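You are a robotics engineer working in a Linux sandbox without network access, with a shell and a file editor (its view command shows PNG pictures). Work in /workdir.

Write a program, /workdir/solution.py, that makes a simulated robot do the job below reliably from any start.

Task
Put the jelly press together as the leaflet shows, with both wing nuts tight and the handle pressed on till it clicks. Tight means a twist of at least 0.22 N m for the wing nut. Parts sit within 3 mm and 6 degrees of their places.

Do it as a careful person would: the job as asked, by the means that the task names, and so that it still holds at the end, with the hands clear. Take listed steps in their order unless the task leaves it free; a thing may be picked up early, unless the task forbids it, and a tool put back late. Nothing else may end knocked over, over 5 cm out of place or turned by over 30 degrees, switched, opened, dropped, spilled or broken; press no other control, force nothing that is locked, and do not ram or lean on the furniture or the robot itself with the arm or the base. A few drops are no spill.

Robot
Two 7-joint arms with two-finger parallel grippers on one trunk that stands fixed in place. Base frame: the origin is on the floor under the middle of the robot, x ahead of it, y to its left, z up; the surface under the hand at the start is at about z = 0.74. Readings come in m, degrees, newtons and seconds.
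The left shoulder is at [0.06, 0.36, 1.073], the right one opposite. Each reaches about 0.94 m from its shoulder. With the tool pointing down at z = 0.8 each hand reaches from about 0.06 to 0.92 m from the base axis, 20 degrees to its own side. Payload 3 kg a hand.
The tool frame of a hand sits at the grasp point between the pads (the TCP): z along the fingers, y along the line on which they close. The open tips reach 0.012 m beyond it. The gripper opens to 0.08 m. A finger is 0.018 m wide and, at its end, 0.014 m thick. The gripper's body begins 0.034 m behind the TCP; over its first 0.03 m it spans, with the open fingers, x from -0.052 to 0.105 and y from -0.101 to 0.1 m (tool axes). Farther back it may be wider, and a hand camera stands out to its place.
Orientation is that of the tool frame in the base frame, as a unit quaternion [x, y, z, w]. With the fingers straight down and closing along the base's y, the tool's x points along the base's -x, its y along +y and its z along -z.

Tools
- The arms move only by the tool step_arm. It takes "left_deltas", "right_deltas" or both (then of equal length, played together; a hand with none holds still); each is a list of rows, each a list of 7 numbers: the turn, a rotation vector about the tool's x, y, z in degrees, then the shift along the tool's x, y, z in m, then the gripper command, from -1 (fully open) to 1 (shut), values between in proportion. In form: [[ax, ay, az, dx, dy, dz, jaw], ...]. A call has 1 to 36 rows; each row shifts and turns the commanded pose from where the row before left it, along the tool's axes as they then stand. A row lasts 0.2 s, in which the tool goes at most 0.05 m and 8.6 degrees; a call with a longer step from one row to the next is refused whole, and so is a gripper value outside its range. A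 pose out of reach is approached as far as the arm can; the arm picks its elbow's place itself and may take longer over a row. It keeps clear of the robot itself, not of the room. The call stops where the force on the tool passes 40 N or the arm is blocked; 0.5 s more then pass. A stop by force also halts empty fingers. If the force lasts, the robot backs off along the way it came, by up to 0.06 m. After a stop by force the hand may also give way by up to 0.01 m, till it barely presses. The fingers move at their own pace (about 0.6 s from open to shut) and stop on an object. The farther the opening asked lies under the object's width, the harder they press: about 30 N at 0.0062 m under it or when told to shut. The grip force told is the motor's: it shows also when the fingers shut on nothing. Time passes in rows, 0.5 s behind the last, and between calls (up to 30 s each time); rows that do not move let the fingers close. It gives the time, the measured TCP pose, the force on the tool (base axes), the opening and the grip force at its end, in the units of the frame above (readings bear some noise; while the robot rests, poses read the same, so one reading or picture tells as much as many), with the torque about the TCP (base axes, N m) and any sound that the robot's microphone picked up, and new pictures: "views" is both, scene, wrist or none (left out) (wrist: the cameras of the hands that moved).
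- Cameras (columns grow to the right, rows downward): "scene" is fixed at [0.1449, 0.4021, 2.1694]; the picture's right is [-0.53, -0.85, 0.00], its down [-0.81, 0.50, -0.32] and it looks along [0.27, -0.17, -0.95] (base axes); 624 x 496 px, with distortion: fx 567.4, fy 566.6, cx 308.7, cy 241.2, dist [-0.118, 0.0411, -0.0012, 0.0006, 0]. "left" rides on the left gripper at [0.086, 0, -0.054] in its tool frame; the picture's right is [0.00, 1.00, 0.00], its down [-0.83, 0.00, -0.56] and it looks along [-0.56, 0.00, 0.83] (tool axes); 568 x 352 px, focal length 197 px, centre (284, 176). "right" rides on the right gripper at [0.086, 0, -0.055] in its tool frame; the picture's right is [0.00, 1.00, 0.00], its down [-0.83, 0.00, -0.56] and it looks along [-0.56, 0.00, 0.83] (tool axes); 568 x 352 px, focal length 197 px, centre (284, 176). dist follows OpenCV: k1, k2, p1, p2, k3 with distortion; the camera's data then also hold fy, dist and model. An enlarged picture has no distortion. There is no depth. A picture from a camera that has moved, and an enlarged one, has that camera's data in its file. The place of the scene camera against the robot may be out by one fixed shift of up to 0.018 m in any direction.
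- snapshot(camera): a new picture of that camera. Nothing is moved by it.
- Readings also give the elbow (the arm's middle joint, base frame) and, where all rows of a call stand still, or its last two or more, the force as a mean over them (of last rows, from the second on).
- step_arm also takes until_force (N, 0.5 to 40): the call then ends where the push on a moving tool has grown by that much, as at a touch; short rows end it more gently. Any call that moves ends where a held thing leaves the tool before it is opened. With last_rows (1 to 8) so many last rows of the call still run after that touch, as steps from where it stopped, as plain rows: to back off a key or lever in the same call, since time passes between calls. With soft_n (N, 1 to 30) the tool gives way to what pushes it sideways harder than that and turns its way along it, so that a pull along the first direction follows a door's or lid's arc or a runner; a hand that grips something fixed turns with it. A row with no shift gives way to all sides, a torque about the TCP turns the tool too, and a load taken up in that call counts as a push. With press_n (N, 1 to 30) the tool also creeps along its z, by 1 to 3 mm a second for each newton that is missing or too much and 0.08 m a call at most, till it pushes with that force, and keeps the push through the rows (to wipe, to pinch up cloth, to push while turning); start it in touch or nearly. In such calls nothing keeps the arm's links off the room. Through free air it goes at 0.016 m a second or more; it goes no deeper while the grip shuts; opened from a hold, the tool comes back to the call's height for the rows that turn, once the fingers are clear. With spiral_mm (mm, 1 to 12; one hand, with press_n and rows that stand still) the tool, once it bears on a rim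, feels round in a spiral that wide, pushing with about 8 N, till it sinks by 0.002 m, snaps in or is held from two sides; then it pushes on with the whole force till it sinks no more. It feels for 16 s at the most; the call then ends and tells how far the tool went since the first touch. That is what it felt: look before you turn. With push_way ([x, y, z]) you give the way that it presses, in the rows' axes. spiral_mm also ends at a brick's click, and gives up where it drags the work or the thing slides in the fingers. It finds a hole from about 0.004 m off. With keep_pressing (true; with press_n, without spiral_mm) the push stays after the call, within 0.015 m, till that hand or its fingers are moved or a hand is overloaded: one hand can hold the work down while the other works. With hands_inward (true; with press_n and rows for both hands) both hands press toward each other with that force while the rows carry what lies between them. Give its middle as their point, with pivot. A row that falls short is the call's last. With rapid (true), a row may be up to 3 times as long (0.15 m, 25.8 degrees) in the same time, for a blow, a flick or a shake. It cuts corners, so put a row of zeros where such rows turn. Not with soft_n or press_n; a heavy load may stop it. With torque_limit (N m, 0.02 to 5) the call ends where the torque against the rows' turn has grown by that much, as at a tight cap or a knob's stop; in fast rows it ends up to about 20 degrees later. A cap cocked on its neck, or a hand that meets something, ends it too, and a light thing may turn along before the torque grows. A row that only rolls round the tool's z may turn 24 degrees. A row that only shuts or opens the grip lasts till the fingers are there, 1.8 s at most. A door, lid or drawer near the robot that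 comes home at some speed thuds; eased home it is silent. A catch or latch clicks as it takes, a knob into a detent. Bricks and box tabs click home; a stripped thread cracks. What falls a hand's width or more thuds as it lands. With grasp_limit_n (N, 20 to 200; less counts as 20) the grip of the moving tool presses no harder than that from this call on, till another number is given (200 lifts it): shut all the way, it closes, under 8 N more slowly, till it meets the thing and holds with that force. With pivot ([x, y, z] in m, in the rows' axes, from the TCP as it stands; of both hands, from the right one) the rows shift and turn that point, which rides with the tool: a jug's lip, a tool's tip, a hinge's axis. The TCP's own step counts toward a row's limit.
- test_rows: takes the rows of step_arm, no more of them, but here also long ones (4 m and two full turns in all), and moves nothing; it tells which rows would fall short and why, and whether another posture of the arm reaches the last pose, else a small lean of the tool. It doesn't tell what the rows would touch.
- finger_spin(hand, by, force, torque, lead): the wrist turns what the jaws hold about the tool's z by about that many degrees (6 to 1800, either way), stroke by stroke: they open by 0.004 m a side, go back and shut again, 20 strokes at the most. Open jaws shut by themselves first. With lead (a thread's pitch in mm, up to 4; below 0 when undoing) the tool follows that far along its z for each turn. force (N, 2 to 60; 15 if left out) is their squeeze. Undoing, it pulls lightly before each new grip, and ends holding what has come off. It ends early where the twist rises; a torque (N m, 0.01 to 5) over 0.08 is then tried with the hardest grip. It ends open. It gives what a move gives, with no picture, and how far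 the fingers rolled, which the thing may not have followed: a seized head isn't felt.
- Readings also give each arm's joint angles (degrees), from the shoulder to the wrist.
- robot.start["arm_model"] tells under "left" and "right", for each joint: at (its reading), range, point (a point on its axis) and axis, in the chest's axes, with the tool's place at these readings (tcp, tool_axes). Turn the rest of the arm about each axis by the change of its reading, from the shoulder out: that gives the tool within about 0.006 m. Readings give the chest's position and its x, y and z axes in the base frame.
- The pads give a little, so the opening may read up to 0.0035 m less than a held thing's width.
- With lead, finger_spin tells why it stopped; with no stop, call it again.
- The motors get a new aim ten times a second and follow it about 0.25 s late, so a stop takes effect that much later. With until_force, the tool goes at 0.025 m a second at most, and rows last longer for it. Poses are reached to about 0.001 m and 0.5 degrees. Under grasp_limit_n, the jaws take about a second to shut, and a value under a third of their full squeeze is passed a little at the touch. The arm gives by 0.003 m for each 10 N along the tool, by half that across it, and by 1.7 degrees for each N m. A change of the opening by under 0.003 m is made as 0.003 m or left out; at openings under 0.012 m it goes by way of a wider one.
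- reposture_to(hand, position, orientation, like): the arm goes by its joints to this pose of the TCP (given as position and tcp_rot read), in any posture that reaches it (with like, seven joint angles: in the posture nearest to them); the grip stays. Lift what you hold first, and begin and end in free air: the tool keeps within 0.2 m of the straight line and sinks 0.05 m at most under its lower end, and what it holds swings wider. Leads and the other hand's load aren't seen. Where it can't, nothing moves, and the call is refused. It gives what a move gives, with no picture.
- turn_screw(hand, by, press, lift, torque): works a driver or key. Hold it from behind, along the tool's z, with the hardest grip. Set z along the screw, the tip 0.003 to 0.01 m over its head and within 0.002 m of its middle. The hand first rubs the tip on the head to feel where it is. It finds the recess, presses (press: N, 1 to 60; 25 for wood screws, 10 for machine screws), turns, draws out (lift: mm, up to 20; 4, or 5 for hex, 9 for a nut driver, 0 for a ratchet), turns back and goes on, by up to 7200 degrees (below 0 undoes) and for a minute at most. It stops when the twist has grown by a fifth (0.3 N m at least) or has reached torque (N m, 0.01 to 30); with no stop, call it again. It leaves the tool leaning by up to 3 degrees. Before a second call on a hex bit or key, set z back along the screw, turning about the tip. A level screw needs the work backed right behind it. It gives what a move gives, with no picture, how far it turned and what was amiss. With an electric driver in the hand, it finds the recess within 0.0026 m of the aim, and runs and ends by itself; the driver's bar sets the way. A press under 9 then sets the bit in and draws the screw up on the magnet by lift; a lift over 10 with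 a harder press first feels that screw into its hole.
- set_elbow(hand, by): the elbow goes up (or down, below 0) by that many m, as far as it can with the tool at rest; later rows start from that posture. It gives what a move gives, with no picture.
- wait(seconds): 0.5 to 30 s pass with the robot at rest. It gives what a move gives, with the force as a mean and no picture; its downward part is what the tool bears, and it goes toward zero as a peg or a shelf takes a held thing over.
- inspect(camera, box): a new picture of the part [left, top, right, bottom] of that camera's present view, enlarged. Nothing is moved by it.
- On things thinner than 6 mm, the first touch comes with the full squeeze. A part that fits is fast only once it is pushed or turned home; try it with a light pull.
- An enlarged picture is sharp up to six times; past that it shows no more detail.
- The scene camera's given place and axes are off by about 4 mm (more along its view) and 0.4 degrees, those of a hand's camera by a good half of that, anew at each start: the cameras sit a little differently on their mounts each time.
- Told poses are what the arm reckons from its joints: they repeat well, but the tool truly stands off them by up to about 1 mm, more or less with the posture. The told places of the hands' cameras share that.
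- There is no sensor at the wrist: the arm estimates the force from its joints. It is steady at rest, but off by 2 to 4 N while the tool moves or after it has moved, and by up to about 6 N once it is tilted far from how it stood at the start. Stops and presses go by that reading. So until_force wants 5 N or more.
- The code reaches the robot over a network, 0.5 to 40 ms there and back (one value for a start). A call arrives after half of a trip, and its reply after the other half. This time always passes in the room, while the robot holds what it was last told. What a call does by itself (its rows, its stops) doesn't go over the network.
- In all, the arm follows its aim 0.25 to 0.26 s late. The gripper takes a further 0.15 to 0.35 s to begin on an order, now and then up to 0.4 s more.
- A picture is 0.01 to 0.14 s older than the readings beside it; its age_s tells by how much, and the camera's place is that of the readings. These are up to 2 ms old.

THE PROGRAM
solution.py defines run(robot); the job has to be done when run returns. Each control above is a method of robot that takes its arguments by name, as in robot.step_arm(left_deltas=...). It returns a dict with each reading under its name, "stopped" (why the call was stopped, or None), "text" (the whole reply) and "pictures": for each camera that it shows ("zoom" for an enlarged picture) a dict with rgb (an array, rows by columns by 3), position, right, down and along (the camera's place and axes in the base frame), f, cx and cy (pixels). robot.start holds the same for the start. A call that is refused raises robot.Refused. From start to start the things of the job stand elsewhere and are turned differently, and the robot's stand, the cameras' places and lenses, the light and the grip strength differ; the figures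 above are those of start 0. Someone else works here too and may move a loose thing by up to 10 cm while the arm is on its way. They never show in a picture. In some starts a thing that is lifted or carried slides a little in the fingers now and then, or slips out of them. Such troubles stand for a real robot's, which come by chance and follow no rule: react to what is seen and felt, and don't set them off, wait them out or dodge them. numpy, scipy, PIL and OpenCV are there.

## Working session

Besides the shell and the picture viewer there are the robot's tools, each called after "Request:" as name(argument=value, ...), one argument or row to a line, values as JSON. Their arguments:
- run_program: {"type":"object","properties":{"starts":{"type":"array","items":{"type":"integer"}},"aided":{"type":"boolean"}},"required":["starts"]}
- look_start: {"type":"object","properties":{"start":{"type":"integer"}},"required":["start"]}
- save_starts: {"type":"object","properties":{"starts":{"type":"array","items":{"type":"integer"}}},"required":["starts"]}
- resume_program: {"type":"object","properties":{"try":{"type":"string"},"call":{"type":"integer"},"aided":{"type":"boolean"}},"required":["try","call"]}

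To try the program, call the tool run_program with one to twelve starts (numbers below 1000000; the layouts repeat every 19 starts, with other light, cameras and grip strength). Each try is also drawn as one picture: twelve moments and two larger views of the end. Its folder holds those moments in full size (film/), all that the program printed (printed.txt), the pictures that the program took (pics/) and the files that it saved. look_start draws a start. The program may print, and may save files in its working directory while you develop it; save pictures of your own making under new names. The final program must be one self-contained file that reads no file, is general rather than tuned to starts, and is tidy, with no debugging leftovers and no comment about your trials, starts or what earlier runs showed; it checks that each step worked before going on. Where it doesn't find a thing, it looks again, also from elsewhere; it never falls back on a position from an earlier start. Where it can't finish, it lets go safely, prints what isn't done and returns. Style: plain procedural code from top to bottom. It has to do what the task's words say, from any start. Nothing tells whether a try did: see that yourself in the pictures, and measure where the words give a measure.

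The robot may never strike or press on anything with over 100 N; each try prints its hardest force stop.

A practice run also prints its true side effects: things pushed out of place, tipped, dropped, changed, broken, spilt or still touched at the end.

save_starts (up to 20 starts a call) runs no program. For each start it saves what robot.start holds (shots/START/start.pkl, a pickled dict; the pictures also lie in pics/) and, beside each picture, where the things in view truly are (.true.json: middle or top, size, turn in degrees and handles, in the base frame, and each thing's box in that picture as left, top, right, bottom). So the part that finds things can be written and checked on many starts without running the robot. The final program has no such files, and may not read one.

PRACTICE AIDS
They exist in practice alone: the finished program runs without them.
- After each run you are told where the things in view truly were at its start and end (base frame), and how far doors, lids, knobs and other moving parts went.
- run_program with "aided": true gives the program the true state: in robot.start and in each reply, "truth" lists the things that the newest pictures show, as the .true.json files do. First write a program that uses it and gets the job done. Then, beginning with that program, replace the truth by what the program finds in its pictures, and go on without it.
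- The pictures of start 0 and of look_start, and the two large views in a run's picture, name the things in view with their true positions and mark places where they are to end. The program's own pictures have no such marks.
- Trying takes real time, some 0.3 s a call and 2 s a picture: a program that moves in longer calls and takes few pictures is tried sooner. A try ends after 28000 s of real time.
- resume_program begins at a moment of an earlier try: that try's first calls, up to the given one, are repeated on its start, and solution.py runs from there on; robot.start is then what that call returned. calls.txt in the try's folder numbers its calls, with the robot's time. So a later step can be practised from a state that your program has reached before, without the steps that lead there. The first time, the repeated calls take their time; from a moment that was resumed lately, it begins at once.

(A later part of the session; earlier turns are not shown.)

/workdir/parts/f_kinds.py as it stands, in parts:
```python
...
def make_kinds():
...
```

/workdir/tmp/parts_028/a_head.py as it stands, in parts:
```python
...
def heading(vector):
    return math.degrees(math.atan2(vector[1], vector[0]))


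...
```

```bash
cd /workdir/dev; cat > t15.py <<'E'
from lib import *
dens={'green':7.2,'steel':7.8,'brass':8.5,'brown':0.7,'wood':0.7,'red':1.2,'grey':2.7,'cream':1.2,'blue':1.2,'black':7.8}
for k in make_kinds().values():
    if not k.grasps: continue
    s=k.shape; tri=s.points[s.faces]; vol=np.linalg.det(tri)/6*np.array([dens[c] for c in s.colours]); com=(vol@tri.sum(1)/4)/vol.sum()
    H=s.points[ConvexHull(s.points).vertices]
    rng=np.random.default_rng(0); res={}
    for _ in range(400):
        u=rng.normal(size=3); u/=np.linalg.norm(u); h=lambda u:(com@u-(H@u).min()); step=0.05
        while step>2e-4:
            C=u+step*rng.normal(size=(40,3)); C/=np.linalg.norm(C,axis=1,keepdims=True); hs=C@com-(C@H.T).min(1)
            if hs.min()<h(u)-1e-9: u=C[hs.argmin()]
            else: step/=2
        key=(round(math.degrees(math.acos(u[2]))/3)*3, 0 if k.name in('cup','ram','hoop') or abs(u[2])>.999 else round(heading(np.abs(u[:2]) if k.name!='pan' else u[:2])/6)*6)
        res.setdefault(key,[]).append((u,h(u)))
    print(k.name,'mass',round(vol.sum()*1e3,3),'com',(com*1e3).round(1))
    for key,v in sorted(res.items(),key=lambda kv:-len(kv[1]))[:8]: u=v[0][0]; print('   tilt',round(math.degrees(math.acos(u[2])),1),'az',round(heading(u),1),len(v)/4,'% comh',round(v[0][1]*1e3,1))
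E
python t15.py; grep -E "^ 2(6[89]|70) " ../runs/028_start7/trace.txt | cut -c1-220
```

```text
cup mass 0.034 com [-0.  -0.  19.7]
   tilt 90.0 az -135.0 65.0 % comh 26.9
   tilt 0.0 az 1.0 21.0 % comh 19.7
   tilt 180.0 az -12.1 14.0 % comh 26.3
pan mass 0.572 com [ 0.  -2.7  7.7]
   tilt 0.0 az 1.0 43.25 % comh 7.7
   tilt 180.0 az -52.5 43.25 % comh 16.3
   tilt 90.0 az 140.6 5.25 % comh 73.2
   tilt 90.0 az 39.4 4.0 % comh 73.2
   tilt 90.0 az 35.0 0.5 % comh 73.4
   tilt 90.0 az 145.0 0.5 % comh 73.4
   tilt 90.0 az -95.0 0.5 % comh 77.6
   tilt 90.0 az -75.0 0.5 % comh 77.5
stave mass 0.022 com [-0.   0.  36.2]
   tilt 90.0 az -0.0 72.0 % comh 6.8
   tilt 90.0 az 90.0 26.25 % comh 14.5
   tilt 90.0 az -64.5 0.5 % comh 16.0
   tilt 90.0 az 119.8 0.5 % comh 16.0
   tilt 90.0 az -105.4 0.25 % comh 15.8
   tilt 90.0 az 77.7 0.25 % comh 15.6
   tilt 90.0 az 55.1 0.25 % comh 15.8
hoop mass 0.129 com [ 0. -0.  8.]
   tilt 180.0 az -68.9 45.75 % comh 8.0
   tilt 0.0 az 1.0 41.25 % comh 8.0
   tilt 90.0 az 135.0 13.0 % comh 54.6
ram mass 0.079 com [ 0. -0. 36.]
   tilt 107.8 az -142.5 83.0 % comh 29.4
   tilt 0.0 az 1.0 16.75 % comh 36.0
   tilt 180.0 az 142.7 0.25 % comh 60.0
beam mass 0.86 com [-0.  0. 10.]
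   tilt 90.0 az -92.4 91.75 % comh 17.0
   tilt 0.0 az -9.9 6.5 % comh 28.0
   tilt 154.7 az 180.0 1.75 % comh 51.1
nut mass 0.04 com [0. 0. 9.]
   tilt 90.0 az -78.7 41.75 % comh 9.0
   tilt 124.1 az -90.0 22.25 % comh 9.2
   tilt 0.0 az 1.0 20.75 % comh 9.0
   tilt 180.0 az 10.6 8.0 % comh 12.6
   tilt 90.0 az 108.3 4.0 % comh 9.0
   tilt 90.0 az -90.0 3.0 % comh 9.0
   tilt 163.7 az 90.0 0.25 % comh 12.8
handle mass 0.038 com [ 0.   0.  16.6]
   tilt 90.0 az -90.0 37.75 % comh 13.9
   tilt 180.0 az -162.4 31.0 % comh 11.4
   tilt 0.0 az 1.0 24.75 % comh 16.7
   tilt 90.0 az -85.0 6.5 % comh 14.0
 269 t379 right 8 {'until_force': 8} [0.6309 -0.1264 0.7943 h-169 t180] w11.1 g0.2 F(0.2 -1.6 0.5) T[-0.01, -0.06, -0.04] q[22, 36, 1, 111, -1, 33, 12] 
 270 t380 right 7 {'until_force': 8} [0.6312 -0.1258 0.7876 h-169 t179] w11.1 g0.0 F(0.4 -1.4 1.8) T[0.14, -0.05, -0.03] q[22, 37, 0, 111, -2, 32, 12] stopped in row 4 (right hand): the force on the tool changed by as mu
```

```bash
cd /workdir; ls; wc -l parts/*.py; cat parts/a_head.py parts/b_shapes.py
```

```text
build.py
dev
parts
pics
runs
shots
solution.py
start0
tmp
  137 parts/a_head.py
  109 parts/b_shapes.py
   64 parts/c_arm.py
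  137 parts/d_see.py
  164 parts/e_find.py
  101 parts/f_kinds.py
  101 parts/g_room.py
  101 parts/h_move.py
  152 parts/i_look.py
  111 parts/j_plan.py
  237 parts/k_work.py
  111 parts/l_steps.py
 1525 total
"""Puts the jelly press together: cup, pan, staves, hoop, ram, beam, wing nuts, handle."""
import copy
import math
from types import SimpleNamespace

import cv2
import numpy as np
from scipy.spatial import ConvexHull
from scipy.spatial.transform import Rotation

MM = 0.001
TABLE = 0.74


# ---------------------------------------------------------------- poses (4 x 4 matrices)

def shift(x=0.0, y=0.0, z=0.0):
    pose = np.eye(4)
    pose[:3, 3] = x, y, z
    return pose


def turn(x=0.0, y=0.0, z=0.0):
    """A turn by a rotation vector in degrees."""
    pose = np.eye(4)
    pose[:3, :3] = cv2.Rodrigues(np.radians([x, y, z]))[0]
    return pose


def frame(position, axes):
    """The pose at a position whose axes are nearest to the columns given."""
    left, _, right = np.linalg.svd(axes)
    pose = shift(*position)
    pose[:3, :3] = left @ right
    return pose


def inverse(pose):
    result = np.eye(4)
    result[:3, :3] = pose[:3, :3].T
    result[:3, 3] = -pose[:3, :3].T @ pose[:3, 3]
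    return result


def apply(pose, points):
    return np.asarray(points) @ pose[:3, :3].T + pose[:3, 3]


def carried(poses, points):
    """Where some points of a frame are at many poses of it."""
    return points @ poses[:, :3, :3].transpose(0, 2, 1) + poses[:, None, :3, 3]


def to_pose(twist):
    """The pose of six numbers: shift in m, rotation vector in degrees."""
    return shift(*twist[:3]) @ turn(*twist[3:])


def to_twist(pose):
    return np.r_[pose[:3, 3], np.degrees(Rotation.from_matrix(pose[:3, :3]).as_rotvec())]


def apart(first, second):
    """Distance (m) and angle (degrees) between two poses."""
    twist = to_twist(inverse(first) @ second)
    return np.linalg.norm(twist[:3]), np.linalg.norm(twist[3:])


def heading(vector):
    return math.degrees(math.atan2(vector[1], vector[0]))


def tilt(pose):
    """How far the z axis of a pose leans from straight up, in degrees."""
    return math.degrees(math.acos(np.clip(pose[2, 2], -1, 1)))


# ---------------------------------------------------------------- shapes (sizes in mm)

def loft(rings, colour, pose=np.eye(4), hollow=False):
    """A solid through rings of equally many corners. A hollow one joins its last ring to its first."""
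    rings = np.array(rings, float)
    count, corners = rings.shape[:2]
    index = np.arange(count * corners).reshape(count, corners)
    lower = index if hollow else index[:-1]
    upper = np.roll(index, -1, 0)[:len(lower)]
    lower_next, upper_next = np.roll(lower, -1, 1), np.roll(upper, -1, 1)
    faces = [np.stack(face, -1).reshape(-1, 3) for face in ((lower, lower_next, upper_next), (lower, upper_next, upper))]
    if not hollow:
        fan = np.array([[0, k, k + 1] for k in range(1, corners - 1)])
        faces += [index[0][fan[:, ::-1]], index[-1][fan]]
    return apply(pose, rings.reshape(-1, 3) * MM), np.vstack(faces), colour


def circle(radius, x=0.0, y=0.0, sides=48):
    angles = (np.arange(sides) + 0.5) * 2 * np.pi / sides
    return np.c_[x + radius * np.cos(angles), y + radius * np.sin(angles)]


def ring_at(outline, z):
    return np.c_[outline, np.full(len(outline), z)]


def lathe(profile, colour, pose=np.eye(4), sides=48, hollow=False):
    """A round solid of (radius, height) pairs."""
    return loft([ring_at(circle(radius, sides=sides), z) for radius, z in profile], colour, pose, hollow)


def block(profile, colour, pose=np.eye(4), hollow=False):
    """A square-edged solid of (half length, half width, height) triples."""
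    return loft([[(x, -y, z), (x, y, z), (-x, y, z), (-x, -y, z)] for x, y, z in profile], colour, pose, hollow)


def slab(discs, profile, colour, pose=np.eye(4)):
    """A plate round some (radius, x, y) discs, of (inset, height) pairs."""
    def outline(inset):
        return np.vstack([circle(radius - inset, x, y, 40) for radius, x, y in discs])
    corners = ConvexHull(outline(0)).vertices
    return loft([ring_at(outline(inset)[corners], z) for inset, z in profile], colour, pose)


def mesh(*solids):
    """Joins solids, and lists the edges that can show in a picture with the faces on both their sides."""
    starts = np.cumsum([0] + [len(solid[0]) for solid in solids])
    points = np.vstack([solid[0] for solid in solids])
    faces = np.vstack([solid[1] + start for solid, start in zip(solids, starts)])
    colours = np.concatenate([np.broadcast_to(solid[2], len(solid[1])) for solid in solids])
    normals = np.cross(points[faces[:, 1]] - points[faces[:, 0]], points[faces[:, 2]] - points[faces[:, 0]])
    areas = np.linalg.norm(normals, axis=1) / 2
    normals /= 2 * areas[:, None] + 1e-18
    sides = np.sort(np.stack([faces, np.roll(faces, -1, 1)], -1).reshape(-1, 2), 1)
    order = np.lexsort(sides.T)
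    edges, beside = sides[order[::2]], (order // 3).reshape(-1, 2)
    bend = np.sum(normals[beside[:, 0]] * normals[beside[:, 1]], 1)
    real = bend < 0.9999
    return SimpleNamespace(points=points, faces=faces, colours=colours, normals=normals, areas=areas,
                           edges=edges[real], beside=beside[real], sharp=bend[real] < 0.85)


def base_shape():
    """Origin under the platform's middle, x along the posts, the cup's seat toward -y."""
    solids = [slab([(25, 95, 0), (25, -95, 0), (38, 0, -118), (72, 0, 0)], [(0, 0), (0, 9), (1, 10)], "green"),
              lathe([(31.8, 10), (31.8, 16), (29.5, 16), (27.5, 14), (27.5, 10)], "green", shift(y=-0.118), hollow=True),
              lathe([(40, 10), (40, 56)], "green", sides=24),
              lathe([(83, 56), (83, 62.5), (81.5, 64)], "green", sides=72)]
    for side in (-1, 1):
        post = shift(side * 0.095)
        solids += [lathe([(14, 10), (14, 20), (10, 24)], "green", post, 24),
                   lathe([(8, 24), (8, 198)], "steel", post, 24),
                   lathe([(3.9, 198), (3.9, 223), (2.9, 224)], "steel", post, 24)]
        solids += [lathe([(3, 64), (3, 72), (0.8, 75)], "steel", shift(side * x, y), 12)
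                   for x, y in ((0.0171, -0.077), (0.0559, 0.0559))]
    return mesh(*solids)


def cup_shape():
    return mesh(lathe([(27, 0), (27, 42), (23.7, 42), (23.7, 3)], "cream", hollow=True), lathe([(26, 0.5), (26, 3)], "cream"),
                lathe([(27, 42), (27, 46), (23.7, 46), (23.7, 42)], "blue", hollow=True))


def pan_shape():
    """The spout points to -y."""
    solids = [lathe([(75, 0), (75, 24), (72, 24), (72, 4)], "grey", sides=72, hollow=True),
              lathe([(73, 0.5), (73, 4)], "grey", sides=24),
              lathe([(61, 4), (61, 15), (60, 16), (53, 13.7)], "grey", sides=72),
              block([(11.7, 14.5, 0), (11.7, 14.5, 4)], "grey", shift(y=-0.0875))]
    solids += [block([(1.5, 14.5, 0), (1.5, 14.5, 22)], "grey", shift(x, -0.0875)) for x in (-0.0117, 0.0117)]
    solids += [block([(5.9, 9.9, 16), (4.3, 8.3, 14.4)], "grey", turn(z=angle) @ shift(0.047), hollow=True)
               for angle in range(0, 360, 45)]
    return mesh(*solids)


def stave_shape():
    """Origin on top of the tenon, x through the thickness."""
    return mesh(block([(3, 7, -11), (4, 8, -10), (4, 8, 0)], "wood"),
                block([(6.8, 14.5, 0), (6.8, 14.5, 64)], "wood"),
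                block([(4, 14.5, 64), (4, 14.5, 81.2), (1.2, 11.7, 84)], "wood"))


def hoop_shape():
    profile = [(54.6, 0), (54.6, 16), (52.6, 16), (51.6, 15), (51.6, 1), (52.6, 0)]
    return mesh(lathe([(flat / math.cos(math.pi / 8), z) for flat, z in profile], "black", sides=8, hollow=True))


def ram_shape():
    return mesh(lathe([(39, 0), (39, 11), (38, 12)], "brown"), lathe([(12, 12), (12, 92)], "brown", sides=32),
                lathe([(12, 92), (12, 95), (11, 96)], "steel", sides=32))


def beam_shape():
    """Origin on the underside, x along the beam."""
    def outline(inset):
        angles = np.radians(np.linspace(-87.6, 87.6, 13))
        half = np.vstack([np.c_[95 + (13 - inset) * np.cos(angles), (13 - inset) * np.sin(angles)], [0, 17 - inset]])
        return np.vstack([half, -half])
    return mesh(loft([ring_at(outline(0), 0), ring_at(outline(0), 15), ring_at(outline(1), 16)], "green"),
                *[lathe([(4.3, -0.05), (4.3, 16.05)], "green", shift(x), 24) for x in (-0.095, 0.095)],
                lathe([(14, 16), (14, 25.5), (13, 26.5)], "brass", sides=32),
                lathe([(6.35, -18), (6.35, 50.5), (7.5, 50.6), (7.5, 51.5)], "steel", sides=32),
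                block([(4.5, 4.5, 51.5), (4.5, 4.5, 63.8), (3.3, 3.3, 65)], "steel"))


def nut_shape():
    """The wings lie along x."""
    wing = np.array([(6.8, 1.8), (15.1, 3.8), (20.7, 10.4), (20.8, 19.2), (17.9, 21.6), (11.9, 21.2), (6.9, 12.4)])
    return mesh(lathe([(9, 0), (9, 12.2), (8.3, 12.9), (4.35, 12.9), (4.35, 0)], "brass", sides=32, hollow=True),
                *[loft([ring_at(wing, -2.6), ring_at(wing, 2.6)], "brass", turn(z=angle) @ turn(x=90)) for angle in (0, 180)])


def handle_shape():
    """The bar lies along x."""
    return mesh(lathe([(14, 0), (14, 25), (11, 28)], "red", sides=32),
                lathe([(4.9, -58), (6.4, -56.5), (6.4, 56.5), (4.9, 58)], "red", shift(z=0.02) @ turn(y=90), 24))


def board(x, y, corner, height):
    return slab([(corner, a * (x - corner), b * (y - corner)) for a in (-1, 1) for b in (-1, 1)], [(0, 0), (0, height)], "wood")


def rack_shape():
    return mesh(board(50.5, 118, 5.6, 18))


def rest_shape():
    return mesh(board(80, 28, 4, 4), *[block([(8, 28, 4), (8, 28, 30)], "wood", shift(x)) for x in (-0.06, 0.06)])


def leaflet_shape():
    """A tent card that faces -x, with the origin in the middle of its front edge."""
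    return mesh(loft([[(142 * up, -210, 263 * up), (241 - 98 * up, -210, 263 * up), (241 - 98 * up, 210, 263 * up),
                       (142 * up, 210, 263 * up)] for up in np.linspace(0, 1, 45)], "paper"))


def hand_shape(width):
    """What of the hand its own camera sees, a little too large."""
    inner = width / 2 / MM
    finger = [[(x, inner + near, z), (x, inner + far, z), (-x, inner + far, z), (-x, inner + near, z)]
              for x, near, far, z in ((13, 9, 30, -36), (12, 8, 27, -24), (10, 4, 15, -7), (10, -0.7, 15, -6.5), (10, -0.7, 15, 12))]
    return mesh(loft(finger, "hand"), loft(finger, "hand", turn(z=180)), block([(21, 101, -100), (21, 101, -32)], "hand"))


def pad_lines():
    """The edges of the open black pads that stand out against the fingers and the room."""
    lines = np.array([[(8.5, 41.5, 10.1), (8.5, 47, 10.1)], [(8.5, 49.2, 7), (8.5, 49.2, -4.2)],
                      [(-8.5, 42.3, -5.15), (-8.5, 46, -5.15)], [(7.5, 47.95, -5.15), (-7.5, 47.95, -5.15)]])
    return np.vstack([lines, lines * [1, -1, 1]]) * MM
```

```bash
cd /workdir; cat parts/c_arm.py parts/d_see.py
```

```text
# ---------------------------------------------------------------- the arms

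DOWN = turn(y=180)


def make_arm(start, side):
    """The kinematic chain of one arm, in the base frame."""
    model = start["arm_model"][side]
    chest = shift(*start["chest position"])
    chest[:3, :3] = np.array(start["chest axes"]).T
    axes = np.array(model["axis"]) / np.linalg.norm(model["axis"], axis=1, keepdims=True)
    screws = np.zeros((7, 4, 4))
    screws[:, :3, :3] = np.cross(np.eye(3), axes[:, None])
    screws[:, :3, 3] = np.cross(model["point"], axes)
    limits = np.array(model["range"]) + [8, -8]
    limits[6] += [-5, 5]
    limits[3, 0] = 40  # short of the stretched elbow
    limits[5, 0] = 8  # short of the stretched wrist
    sign = 1 if side == "left" else -1
    return SimpleNamespace(side=side, sign=sign, chest=chest, axes=axes, screws=screws, limits=limits,
                           points=np.array(model["point"]), zero=np.array(model["at"]),
                           tool=frame(model["tcp"], np.array(model["tool_axes"]).T), shoulder=apply(chest, model["point"][0]),
                           park=shift(0.33, 0.62 * sign, 1.15) @ turn(z=45 * sign) @ DOWN,
                           lens=None, mount=np.eye(4), calibrated=False, white=None,
                           aim=None, jaw=-1.0, load=None, grasp=None, grip=None, span=None)


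def chain(arm, angles):
    """Tool poses, joint places and joint axes for rows of joint angles."""
    link = np.tile(arm.chest, (len(angles), 1, 1))
    points, axes = [], []
    for k, screw in enumerate(arm.screws):
        points.append(link[:, :3, :3] @ arm.points[k] + link[:, :3, 3])
        axes.append(link[:, :3, :3] @ arm.axes[k])
        change = np.radians(angles[:, k] - arm.zero[k])[:, None, None]
        link = link @ (np.eye(4) + np.sin(change) * screw + (1 - np.cos(change)) * (screw @ screw))
    return link @ arm.tool, np.stack(points, 1), np.stack(axes, 1)


def solve(arm, goals, seeds=None):
    """Joint angles with the elbow up that come nearest to some tool poses, and which of them get there."""
    if seeds is None:
        out = goals[:, :3, 3] - 0.2 * goals[:, :3, 2] - arm.shoulder
        swing = np.degrees(np.arctan2(out[:, 1], out[:, 0]))
        yaw = np.degrees(np.arctan2(-goals[:, 0, 1] - goals[:, 1, 0], goals[:, 1, 1] - goals[:, 0, 0]))
        seeds = np.tile([0.0, 15, 0, 110, 0, 65, 0], (len(goals), 1))
        seeds[:, 0] = -arm.sign * swing
        seeds[:, 6] = (arm.sign * (yaw - swing) + 225) % 360 - 225
    angles = np.array(seeds, float)
    for step in range(30):
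        tools, points, axes = chain(arm, angles)
        spin = Rotation.from_matrix(goals[:, :3, :3] @ tools[:, :3, :3].transpose(0, 2, 1)).as_rotvec()
        error = np.c_[goals[:, :3, 3] - tools[:, :3, 3], 0.3 * spin][..., None]
        rates = np.concatenate([np.cross(axes, tools[:, None, :3, 3] - points), 0.3 * axes], 2)
        pull = np.zeros((len(goals), 7, 1))
        pull[:, 2, 0] = -np.radians(angles[:, 2]) * 0.5 * (step < 12)
        back = rates.transpose(0, 2, 1)
        change = pull + rates @ np.linalg.solve(back @ rates + 0.001 * np.eye(6), error - back @ pull)
        change = np.degrees(change[..., 0])
        change /= np.maximum(1, np.abs(change).max(1, keepdims=True) / 20)
        angles = np.clip(angles + change, *arm.limits.T)
    return angles, (np.linalg.norm(error[..., 0], axis=1) < 0.001) & (np.abs(angles[:, 2]) < 50)


# ---------------------------------------------------------------- fitting shapes to pictures

def make_view(picture, mount, tool, width):
    camera = frame(picture["position"], np.c_[picture["right"], picture["down"], picture["along"]]) @ mount
    hand = hand_shape(width)
    return SimpleNamespace(rgb=picture["rgb"], smooth=cv2.GaussianBlur(picture["rgb"].astype(np.float32), (0, 0), 0.8),
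                           camera=camera, eye=camera[:3, 3], focus=picture["f"], size=np.array(picture["rgb"].shape[1::-1]),
                           centre=np.array([picture["cx"], picture["cy"]]) - 0.5, hand=apply(tool, hand.points)[hand.faces])


def project(view, points):
    """Pixels of points, and their depths."""
    seen = (points - view.eye) @ view.camera[:3, :3]
    return seen[..., :2] / np.maximum(seen[..., 2:], 0.005) * view.focus + view.centre, seen[..., 2]


def in_picture(view, pixels, border=3):
    return ((pixels > border) & (pixels < view.size - 1 - border)).all(-1)


def triangles(things):
    return np.vstack([apply(thing.pose, thing.shape.points)[thing.shape.faces] for thing in things] + [np.zeros((0, 3, 3))])


def hidden(view, points, cover):
    """Which points lie behind some of the triangles."""
    if not len(points):
        return np.zeros(0, bool)
    pixels, corners = project(view, points)[0], project(view, cover)[0]
    cover = cover[((corners.max(1) > pixels.min(0)) & (corners.min(1) < pixels.max(0))).all(1)] - view.eye
    weights = np.linalg.inv(cover[np.linalg.det(cover) < -1e-13]).astype(np.float32)
    rays = points - view.eye
    rays = (rays * (1 - 0.0004 / np.linalg.norm(rays, axis=1, keepdims=True))).astype(np.float32)
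    a, b, c = (rays @ weights[:, :, k].T for k in range(3))
    return ((a > 0) & (b > 0) & (c > 0) & (a + b + c > 1)).any(1)


def points_along(view, lines, spacing):
    """Points on lines, some pixels apart in the picture, and the lines' normals there."""
    ends, depths = project(view, lines)
    good = (depths > 0.02).all(1)
    lines, ends = lines[good], ends[good]
    steps = ends[:, 1] - ends[:, 0]
    lengths = np.linalg.norm(steps, axis=1)
    marks = np.r_[0, np.cumsum(lengths)]
    places = np.arange(spacing / 2, marks[-1], spacing)
    k = np.searchsorted(marks, places) - 1
    points = lines[k, 0] + (lines[k, 1] - lines[k, 0]) * ((places - marks[k]) / lengths[k])[:, None]
    good = in_picture(view, project(view, points)[0])
    return points[good], (steps[k, ::-1] * [1, -1] / lengths[k, None])[good]


def edge_points(view, shape, pose, cover, spacing=4):
    """Points on the outline and the creases of a shape that nothing hides."""
    corners = apply(pose, shape.points)
    facing = np.sum((apply(inverse(pose), view.eye) - shape.points[shape.faces[:, 0]]) * shape.normals, 1) > 0
    one, other = facing[shape.beside].T
    points, normals = points_along(view, corners[shape.edges[(one != other) | (one & shape.sharp)]], spacing)
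    free = ~hidden(view, points, np.vstack([corners[shape.faces[facing]], view.hand, cover]))
    return points[free], normals[free]


def edges_across(view, pixels, normals, reach):
    """Offsets and strengths of the picture's edges along the normals."""
    offsets = np.arange(-reach - 1, reach + 1.01, 0.5)
    line = pixels[:, None] + offsets[:, None] * normals[:, None]
    profile = np.mean([cv2.remap(view.smooth, (line + aside * normals[:, None, ::-1] * [-1, 1]).astype(np.float32), None,
                                 cv2.INTER_LINEAR, borderMode=cv2.BORDER_REPLICATE) for aside in (-1.5, 0, 1.5)], 0)
    slope = np.linalg.norm(profile[:, 2:] - profile[:, :-2], axis=2)
    before, here, after = slope[:, :-2], slope[:, 1:-1], slope[:, 2:]
    peak = (here > before) & (here >= after)
    offsets = offsets[2:-2] + 0.25 * (before - after) / np.minimum(before - 2 * here + after, -1e-6)
    return np.where(peak, offsets, 0), np.where(peak, np.clip((here - 2) / 15, 0, 1), 0)


def align(views, outline, pose, spread, blurs):
    """Moves a pose till the points that outline(view, pose) gives lie on edges of the pictures.

    spread: six columns of shifts and turns in the base axes by which it may be out.
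    blurs: the reach in pixels, round by round. Gives the pose and the share of the points that found an edge."""
    first, moved, support = pose, np.zeros(6), 0.0
    for blur in blurs:
        rates, offsets, strengths = [], [], []
        for view in views:
            points, normals = outline(view, pose)
            if len(points) < 8:
                continue
            pixels, depths = project(view, points)
            slant = -np.sum(normals * (pixels - view.centre), 1)
            gradient = np.c_[normals * view.focus, slant] / depths[:, None] @ view.camera[:3, :3].T
            rates.append(np.c_[gradient, np.radians(np.cross(points - pose[:3, 3], gradient))] @ spread)
            found = edges_across(view, pixels, normals, max(3, 3 * blur))
            offsets.append(found[0])
            strengths.append(found[1])
        if not rates:
            return first, 0.0
        rates, offsets, strengths, step = np.vstack(rates), np.vstack(offsets), np.vstack(strengths), np.zeros(6)
        for _ in range(8):
            votes = strengths * np.exp(-0.5 * ((offsets - (rates @ step)[:, None]) / blur) ** 2)
            total = votes.sum(1)
            weighted = rates.T * total / (total + 0.15) / (6 * blur ** 2)
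            step = np.linalg.solve(weighted @ rates + np.eye(6), weighted @ ((votes * offsets).sum(1) / (total + 1e-9)) - moved)
        moved += step
        support = np.mean(total > 0.15)
        twist = spread @ moved
        pose = shift(*(first[:3, 3] + twist[:3])) @ turn(*twist[3:]) @ frame((0, 0, 0), first[:3, :3])
    return pose, support


def fit(views, shape, pose, cover, spread, error, pivot=None):
    """Fits a shape whose outline may be out by about error (m). The spread is in the axes of the pivot, if there is one."""
    pivot = shift(*pose[:3, 3]) if pivot is None else pivot
    rigid = inverse(pivot) @ pose
    scale = max(view.focus / np.linalg.norm(pose[:3, 3] - view.eye) for view in views)
    blurs = np.geomspace(np.clip(error * scale, 2, 24), 1, 7)
    pivot, support = align(views, lambda view, at: edge_points(view, shape, at @ rigid, cover), pivot,
                           np.kron(np.eye(2), pivot[:3, :3]) * spread, [*blurs, 1])
    return pivot @ rigid, support


def camera_mount(view, tool):
    """How a hand's camera sits off its told place, from where it sees the open pads."""
    lines = apply(tool, pad_lines())
    points, normals = points_along(view, lines, 3)
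    middles = apply(tool, np.sign(apply(inverse(tool), points)[:, 1:2]) * [0, 0.044, 0] + [0.002, 0, -0.001])
    outward = 3 * normals * np.sign(np.sum((project(view, points)[0] - project(view, middles)[0]) * normals, 1))[:, None]
    offsets = np.mgrid[-7:7.1:0.5, -7:7.1:0.5, -6:6.1:1.5].reshape(3, -1).T * MM
    pixels = project(view, points + (offsets @ view.camera[:3, :3].T)[:, None])[0]
    shade = np.log(view.smooth.mean(2) + 10)
    outside, inside = (cv2.remap(shade, np.float32(pixels + way * outward), None, cv2.INTER_LINEAR) for way in (1, -1))
    rough = view.camera @ shift(*offsets[np.argmax((outside - inside).mean(1))])
    seen = apply(inverse(view.camera), lines)
    pose, support = align([view], lambda _, at: points_along(view, apply(at, seen), 2), rough,
                          np.diag([0.002] * 3 + [0.02] * 3), [2, 1.5, 1, 1])
    return inverse(pose) @ view.camera, support
```

```bash
cd /workdir; cat parts/e_find.py parts/f_kinds.py
```

```text
# ---------------------------------------------------------------- finding things by their colours

# Logarithms against the table top's colour (red over green, blue over green, brightness): in shade, in light, scatter.
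COLOURS = {"table": ((0.02, -0.07, -0.65), (-0.02, 0.03, 0.25), 0.03),
           "green": ((-0.30, -0.06, -1.20), (-0.50, -0.04, -0.55), 0.10),
           "grey": ((-0.05, 0.09, -1.00), (-0.04, 0.14, 0.15), 0.04),
           "paper": ((-0.04, 0.08, -0.05), (-0.04, 0.13, 0.40), 0.035),
           "blue": ((-0.40, 0.60, -0.70), (-0.09, 0.26, -0.40), 0.07),
           "wood": ((0.26, -0.38, -0.90), (0.11, -0.17, 0.10), 0.05),
           "black": ((0.02, -0.04, -1.90), (0.01, -0.04, -0.90), 0.07),
           "brown": ((0.30, -0.21, -1.30), (0.25, -0.14, -0.40), 0.05),
           "brass": ((0.24, -0.85, -1.20), (0.10, -0.42, -0.30), 0.08),
           "red": ((0.85, 0.01, -0.80), (0.40, 0.00, -0.45), 0.08)}


def on_level(view, pixels, height):
    """Where the rays through some pixels meet a level plane."""
    rays = np.c_[(np.reshape(pixels, (-1, 2)) - view.centre) / view.focus, np.ones(np.size(pixels) // 2)] @ view.camera[:3, :3].T
    return view.eye + rays * (height - view.eye[2]) / np.minimum(rays[:, 2:], -0.05)


def table_colour(view):
    """The commonest colour of what lies ahead of the robot at the table's height."""
    grid = np.mgrid[0.45:0.8:0.01, -0.5:0.5:0.01].reshape(2, -1).T
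    pixels = project(view, np.c_[grid, np.full(len(grid), TABLE)])[0]
    columns, rows = pixels[in_picture(view, pixels)].astype(int).T
    return np.median(view.smooth[rows, columns], 0)


def colour_odds(view, white):
    """For each colour, how likely each pixel shows it."""
    logs = np.log((view.rgb + np.float32(20)) / (white + 20))
    tones = np.dstack([logs[..., 0] - logs[..., 1], logs[..., 2] - logs[..., 1], logs.mean(2) / 4])
    odds = {}
    for name, (shade, light, scatter) in COLOURS.items():
        shade, light = np.float32([shade, light]) * np.float32([1, 1, 0.25])
        share = np.clip((tones - shade) @ (light - shade) / np.sum((light - shade) ** 2), 0, 1)
        odds[name] = np.exp(-0.5 * np.sum((tones - shade - share[..., None] * (light - shade)) ** 2, 2) / scatter ** 2)
    total = sum(odds.values()) + 0.02
    odds["grey"] = odds["grey"] + odds["paper"]  # grey metal glares white
    return {name: odd / total for name, odd in odds.items()}


def table_outline(view):
    """Corners of the stretch of table top that a picture shows."""
    mask = cv2.morphologyEx(np.uint8(view.odds["table"] + view.odds["paper"] > 0.7), cv2.MORPH_OPEN, np.ones((7, 7)))
    patches = cv2.findContours(mask, cv2.RETR_EXTERNAL, cv2.CHAIN_APPROX_NONE)[0]
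    corners = on_level(view, max(patches, key=cv2.contourArea), TABLE)[:, :2]
    near = corners[corners[:, 0] < 0.9]
    return np.vstack([near, near * [0, 1] + [1.1, 0]])


def paint(view, cover, values=None):
    """A picture of triangles with their values, the near ones on top."""
    canvas = np.zeros(view.size[::-1], np.uint8)
    pixels, depths = project(view, cover)
    shown = np.nonzero((np.linalg.det(cover - view.eye) < 0) & (depths > 0.005).all(1))[0]
    corners = np.round(pixels * 16).astype(np.int32)
    for k in shown[np.argsort(-depths[shown].mean(1))]:
        cv2.fillConvexPoly(canvas, corners[k], 1 if values is None else int(values[k]), cv2.LINE_8, 4)
    return canvas


def patch_and_border(view, shape, pose, colour):
    """The pixels that a shape's colour should fill, and a band round them."""
    patch = paint(view, apply(pose, shape.points)[shape.faces], shape.colours == colour)
    return patch > 0, cv2.dilate(patch, np.ones((9, 9))) > patch


def likeness(view, shape, pose, colour, cover):
    """How much more of its colour the picture has on a shape than beside it, and the share of it that is in sight."""
    patch, border = patch_and_border(view, shape, pose, colour)
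    if not patch.any():
        return 0.0, 0.0
    sight = in_picture(view, project(view, apply(pose, shape.points))[0]).mean()
    nearer = np.linalg.norm(cover.mean(1) - view.eye, axis=1) < np.linalg.norm(pose[:3, 3] - view.eye)
    free = paint(view, np.vstack([cover[nearer], view.hand])) == 0
    odds = view.odds[colour]
    inside, beside = (odds[mask & free].sum() / ((mask & free).sum() + 1) for mask in (patch, border))
    return inside - beside, sight * (patch & free).sum() / patch.sum()


def slide(view, odds, shape, colour, pose, reach):
    """Slides a shape over the table by up to reach pixels to where it matches its colour best. Gives score and pose."""
    patch, border = patch_and_border(view, shape, pose, colour)
    if not patch.any():
        return 0.0, pose
    left, top, width, height = cv2.boundingRect(border.astype(np.uint8))
    kernel = np.float32(patch / patch.sum() - border / (border.sum() + 1))[top:top + height, left:left + width]
    window = np.pad(odds, reach, constant_values=0.3)[top:top + height + 2 * reach, left:left + width + 2 * reach]
    _, score, _, best = cv2.minMaxLoc(cv2.matchTemplate(window, kernel, cv2.TM_CCORR))
    middle = np.array([left + width / 2, top + height / 2])
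    before, after = on_level(view, [middle, middle + best - reach], apply(pose, shape.points)[:, 2].mean())
    return score, shift(*(after - before)) @ pose


def guesses(view, odds, shape, kind):
    """Scores and poses of the ways in which a shape could lie on the table to give the patches of its colour."""
    mask = cv2.morphologyEx((odds > 0.4).astype(np.uint8), cv2.MORPH_CLOSE, np.ones((5, 5)))
    _, _, stats, centres = cv2.connectedComponentsWithStats(mask)
    keyed = shape.colours == kind.colour
    middle = np.average(shape.points[shape.faces[keyed]].mean(1), 0, shape.areas[keyed])
    found = []
    for blob in 1 + np.argsort(-stats[1:, cv2.CC_STAT_AREA])[:4]:
        for rest, yaws in kind.rests:
            poses = [turn(z=yaw) @ rest for yaw in yaws]
            poses = [shift(*(on_level(view, centres[blob], TABLE + apply(pose, middle)[2])[0] - apply(pose, middle))) @ pose
                     for pose in poses]
            if 0 < patch_and_border(view, shape, poses[0], kind.colour)[0].sum() < 6 * stats[blob, cv2.CC_STAT_AREA]:
                reach = int(np.clip(stats[blob, 2:4].max() / 2, 6, 60))
                found += [slide(view, odds, shape, kind.colour, pose, reach) for pose in poses]
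    found = sorted(found, key=lambda guess: -guess[0])[:8]
    for _ in range(2):
        found = [slide(view, odds, shape, kind.colour, pose, 15) for _, pose in found]
    return sorted(found, key=lambda guess: -guess[0])[:3]


def leaflet_guesses(views):
    """The poses at which the leaflet's front would have the most paper inside its rim and the least outside."""
    grid = np.mgrid[0.6:1.1:0.012, -0.6:0.7:0.015, -32:33:4].reshape(3, -1).T
    poses = np.tile(np.eye(4), (len(grid), 1, 1))
    poses[:, :3, :3] = Rotation.from_euler("z", grid[:, 2], degrees=True).as_matrix()
    poses[:, :3, 3] = ring_at(grid[:, :2], TABLE)
    scores = np.zeros(len(grid))
    for inset in (0.008, -0.008):
        rim = [(y, inset) for y in np.linspace(-0.19, 0.19, 12)]
        rim += [(side * (0.21 - inset), up) for side in (-1, 1) for up in np.linspace(0.02, 0.2, 6)]
        points = carried(poses, np.array([(0.475 * up, y, 0.88 * max(up, 0)) for y, up in rim]))
        for view in views:
            columns, rows = np.clip(project(view, points)[0].round().astype(int), 0, view.size - 1).T
            scores += np.sign(inset) * cv2.blur(view.odds["paper"], (3, 3))[rows, columns].mean(0)
    return list(poses[np.argsort(-scores)[:4]])


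def judge(views, shape, kind, pose, cover):
    """Fits a thing that rests near a pose. Its score adds up how well its edges (support) and its colour match the pictures."""
    for error in (0.006, 0.002):
        pose, support = fit(views, shape, pose, cover, [0.02, 0.02, *kind.play, 10], error)
    scores, sights = np.array([likeness(view, shape, pose, kind.colour, cover) for view in views]).T
    return SimpleNamespace(pose=pose, support=support, score=support + scores @ sights / (sights.sum() + 0.05))


def best_match(views, shape, kind, poses, cover):
    """The best fit near some poses, or near the poses that look much like that one."""
    best = max((judge(views, shape, kind, pose, cover) for pose in poses), key=lambda match: match.score,
               default=SimpleNamespace(pose=None, support=0.0, score=0.0))
    others = [judge(views, shape, kind, best.pose @ other, cover) for other in kind.lookalikes if poses]
    return max([best] + others, key=lambda match: match.score)


def search(views, shape, kind, cover, outline, hunches=()):
    """The best fit to the pictures, on the table apart from the other things or near a hunch."""
    found = []
    for view in views:
        room = np.zeros(view.size[::-1], np.uint8)
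        corners, depths = project(view, ring_at(outline, TABLE))
        cv2.fillConvexPoly(room, cv2.convexHull(corners.astype(np.int32)), 1)
        odds = view.odds[kind.colour] * (room if (depths > 0.05).all() else 1)
        known = cv2.dilate(paint(view, np.vstack([cover, view.hand])), np.ones((5, 5)))
        found += guesses(view, np.float32(np.where(known, 0.3, odds)), shape, kind)
    poses = [*hunches] + [pose for _, pose in sorted(found, key=lambda guess: -guess[0])[:6]]
    return best_match(views, shape, kind, poses, cover)


# ---------------------------------------------------------------- the kinds of things, and how to hold them

X, Y, Z = np.eye(3)


def leans(most, least=0):
    return [lean for lean in range(-most, most + 1, 15) if abs(lean) >= least]


def pinches(point, up, closing, width, cover, angles, gap=6, cost=0, lying=0, final=True, nudge=(0, 0, 0)):
    """Grasps of a point (mm) from the side called up, leaning by some angles about the line on which the fingers close.

    The fingers' ends pass the point by cover, and stand off by gap a side before they shut.
    lying: what the grasp costs more unless the thing is upright. final: whether it will do for fitting the thing.
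    nudge: a way in which the fingers slide till their edges bear on the thing."""
    grasps = []
    for lean in angles:
        behind = 12 * math.cos(math.radians(lean)) + 9 * abs(math.sin(math.radians(lean))) - cover
        pose = frame((point + behind * up) * MM, np.c_[np.cross(up, closing), closing, -up]) @ turn(y=lean)
        grasps.append(SimpleNamespace(pose=pose, point=np.array(point) * MM, width=width * MM, opening=(width + 2 * gap) * MM,
                                      cost=cost + (lean / 40) ** 2, lying=lying, final=final, nudge=np.array(nudge)))
    return grasps


def pan_grasps():
    """By the spout, with the fingers' edges against the wall, which keeps the heavy pan from drooping."""
    grasps = []
    for lean in leans(30):
        out = 73.8 + 9 * math.cos(math.radians(lean)) + 12 * abs(math.sin(math.radians(lean)))
        for way, cost in ((X, 3), (-X, 0)):  # the first way round, the pan hides all else from the camera
            grasps += pinches((0, -out, 12), Z, way, 26.4, 8, [lean], cost=cost + abs(lean) / 8, nudge=Y)
    return grasps


def beam_grasps():
    """By the square head or the boss. By the spindle's foot or beside the boss only to bring it nearer."""
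    grasps = pinches((0, 0, 58), Z, X, 9, 4, leans(75), lying=20) + pinches((0, 0, 58), Z, Y, 9, 4, leans(45), cost=2, lying=20)
    grasps += pinches((0, 0, 22), Z, X, 28, 5.5, leans(90, 30), cost=1, nudge=-Z / 2)
    grasps += pinches((0, 0, -9), -Z, X, 12.7, 6, leans(90, 45), cost=2, final=False)
    return grasps + [grasp for x in (-28, 28) for way in (Z, -Z)
                     for grasp in pinches((x, 0, 8), Y, way, 16, 8, leans(30), cost=4, final=False)]


def nut_grasps():
    """By the wing tips from the top. A lying one by the wing tips or end to end."""
    grasps = pinches((0, 0, 15), Z, X, 41.6, 5, [0])
    for side in (Y, -Y):
        grasps += pinches((0, 0, 15), side, X, 41.6, 7, (-50, -40, -25, 0, 25, 40, 50), cost=1, final=False)
        grasps += pinches((0, 0, 8), side, Z, 16, 6.5, leans(45), gap=9, cost=4, final=False)
    return grasps


def handle_grasps():
    """By the hub, with the bar askew so that it doesn't hide the spindle. Other ways only to bring it nearer."""
    grasps = []
    for angle in (0, -24, 24):
        grasps += pinches((0, 0, 18), Z, apply(turn(z=angle), Y), 28, 10, leans(45), final=angle != 0)
        for way in (Y, -Y):
            grasps += pinches((44, 0, 20), *apply(turn(x=angle), [Z, way]), 12.8, 7, leans(45), gap=8, cost=2, final=False)
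    return grasps


def make_kind(name, shape, colour, rests, grasps=(), twins=2, fit=(0, 0, 0), play=(0.0005, 0.1, 0.1), lookalikes=()):
    """rests: how it can lie, and at which turns to look for it. twins: in how many turns about its z it looks alike.

    fit: how far (mm) over its seat it begins to go in, is let go, and is held for a look.
    play: how far its height and its tilts may be off those of a rest. lookalikes: moves that change its look only a little."""
    return SimpleNamespace(name=name, shape=shape, colour=colour, rests=rests, grasps=grasps, play=play, fit=np.array(fit) * MM,
                           twins=np.array([turn(z=360 * k / twins) for k in range(twins)]), lookalikes=lookalikes)


def make_kinds():
    level, half, whole = np.eye(4), range(0, 180, 10), range(0, 360, 10)

    def aside(height, angle=90):
        return shift(z=height * MM) @ turn(x=angle)

    kinds = [make_kind("leaflet", leaflet_shape(), "paper", []),
             make_kind("base", base_shape(), "green", [(level, whole)]),
             make_kind("rack", rack_shape(), "wood", [(level, half)]),
             make_kind("rest", rest_shape(), "wood", [(level, half)]),
             make_kind("cup", cup_shape(), "blue", [(level, [0]), (aside(27), whole)],
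                       pinches((0, 0, 36), Z, X, 54, 10, leans(90)), 24, (6, 0, 30)),
             make_kind("pan", pan_shape(), "grey", [(level, whole)], pan_grasps(), 1, (11, 9, 25),
                       lookalikes=[turn(z=angle) for angle in range(45, 360, 45)]),
             make_kind("stave", stave_shape(), "wood", [(shift(z=0.0068) @ turn(y=90), whole), (aside(14.5), whole)],
                       pinches((0, 0, 75), Z, X, 8, 7, leans(90), gap=5)
                       + pinches((0, 0, 75), Z, Y, 29, 7, leans(90), gap=5, cost=0.5), 2, (11, 0, 25)),
             make_kind("hoop", hoop_shape(), "black", [(level, range(0, 45, 9))],
                       [grasp for way in (X, -X) for grasp in pinches((53.1, 0, 13), Z, way, 3, 3.5, leans(45), gap=4)], 8, (20, 12, 35)),
             make_kind("ram", ram_shape(), "brown", [(level, [0]), (aside(37, 108), whole)],
                       pinches((0, 0, 88), Z, X, 24, 9, leans(90)), 24, (84, 0, 100)),
             make_kind("beam", beam_shape(), "green",
                       [(aside(17), whole), (shift(z=0.018), half), (shift(z=0.030), half), (shift(z=0.019) @ turn(y=10), whole)],
                       beam_grasps(), 2, (26, 0, 40), (0.004, 5, 5)),
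             make_kind("nut", nut_shape(), "brass", [(level, half), (aside(9), whole)], nut_grasps(), 2, (10, 4, 25),
                       (0.0005, 2, 2), [turn(z=-18), turn(z=18)]),
             make_kind("handle", handle_shape(), "red", [(level, half)], handle_grasps(), 2, (14, 0, 30))]
    return {kind.name: kind for kind in kinds}
```

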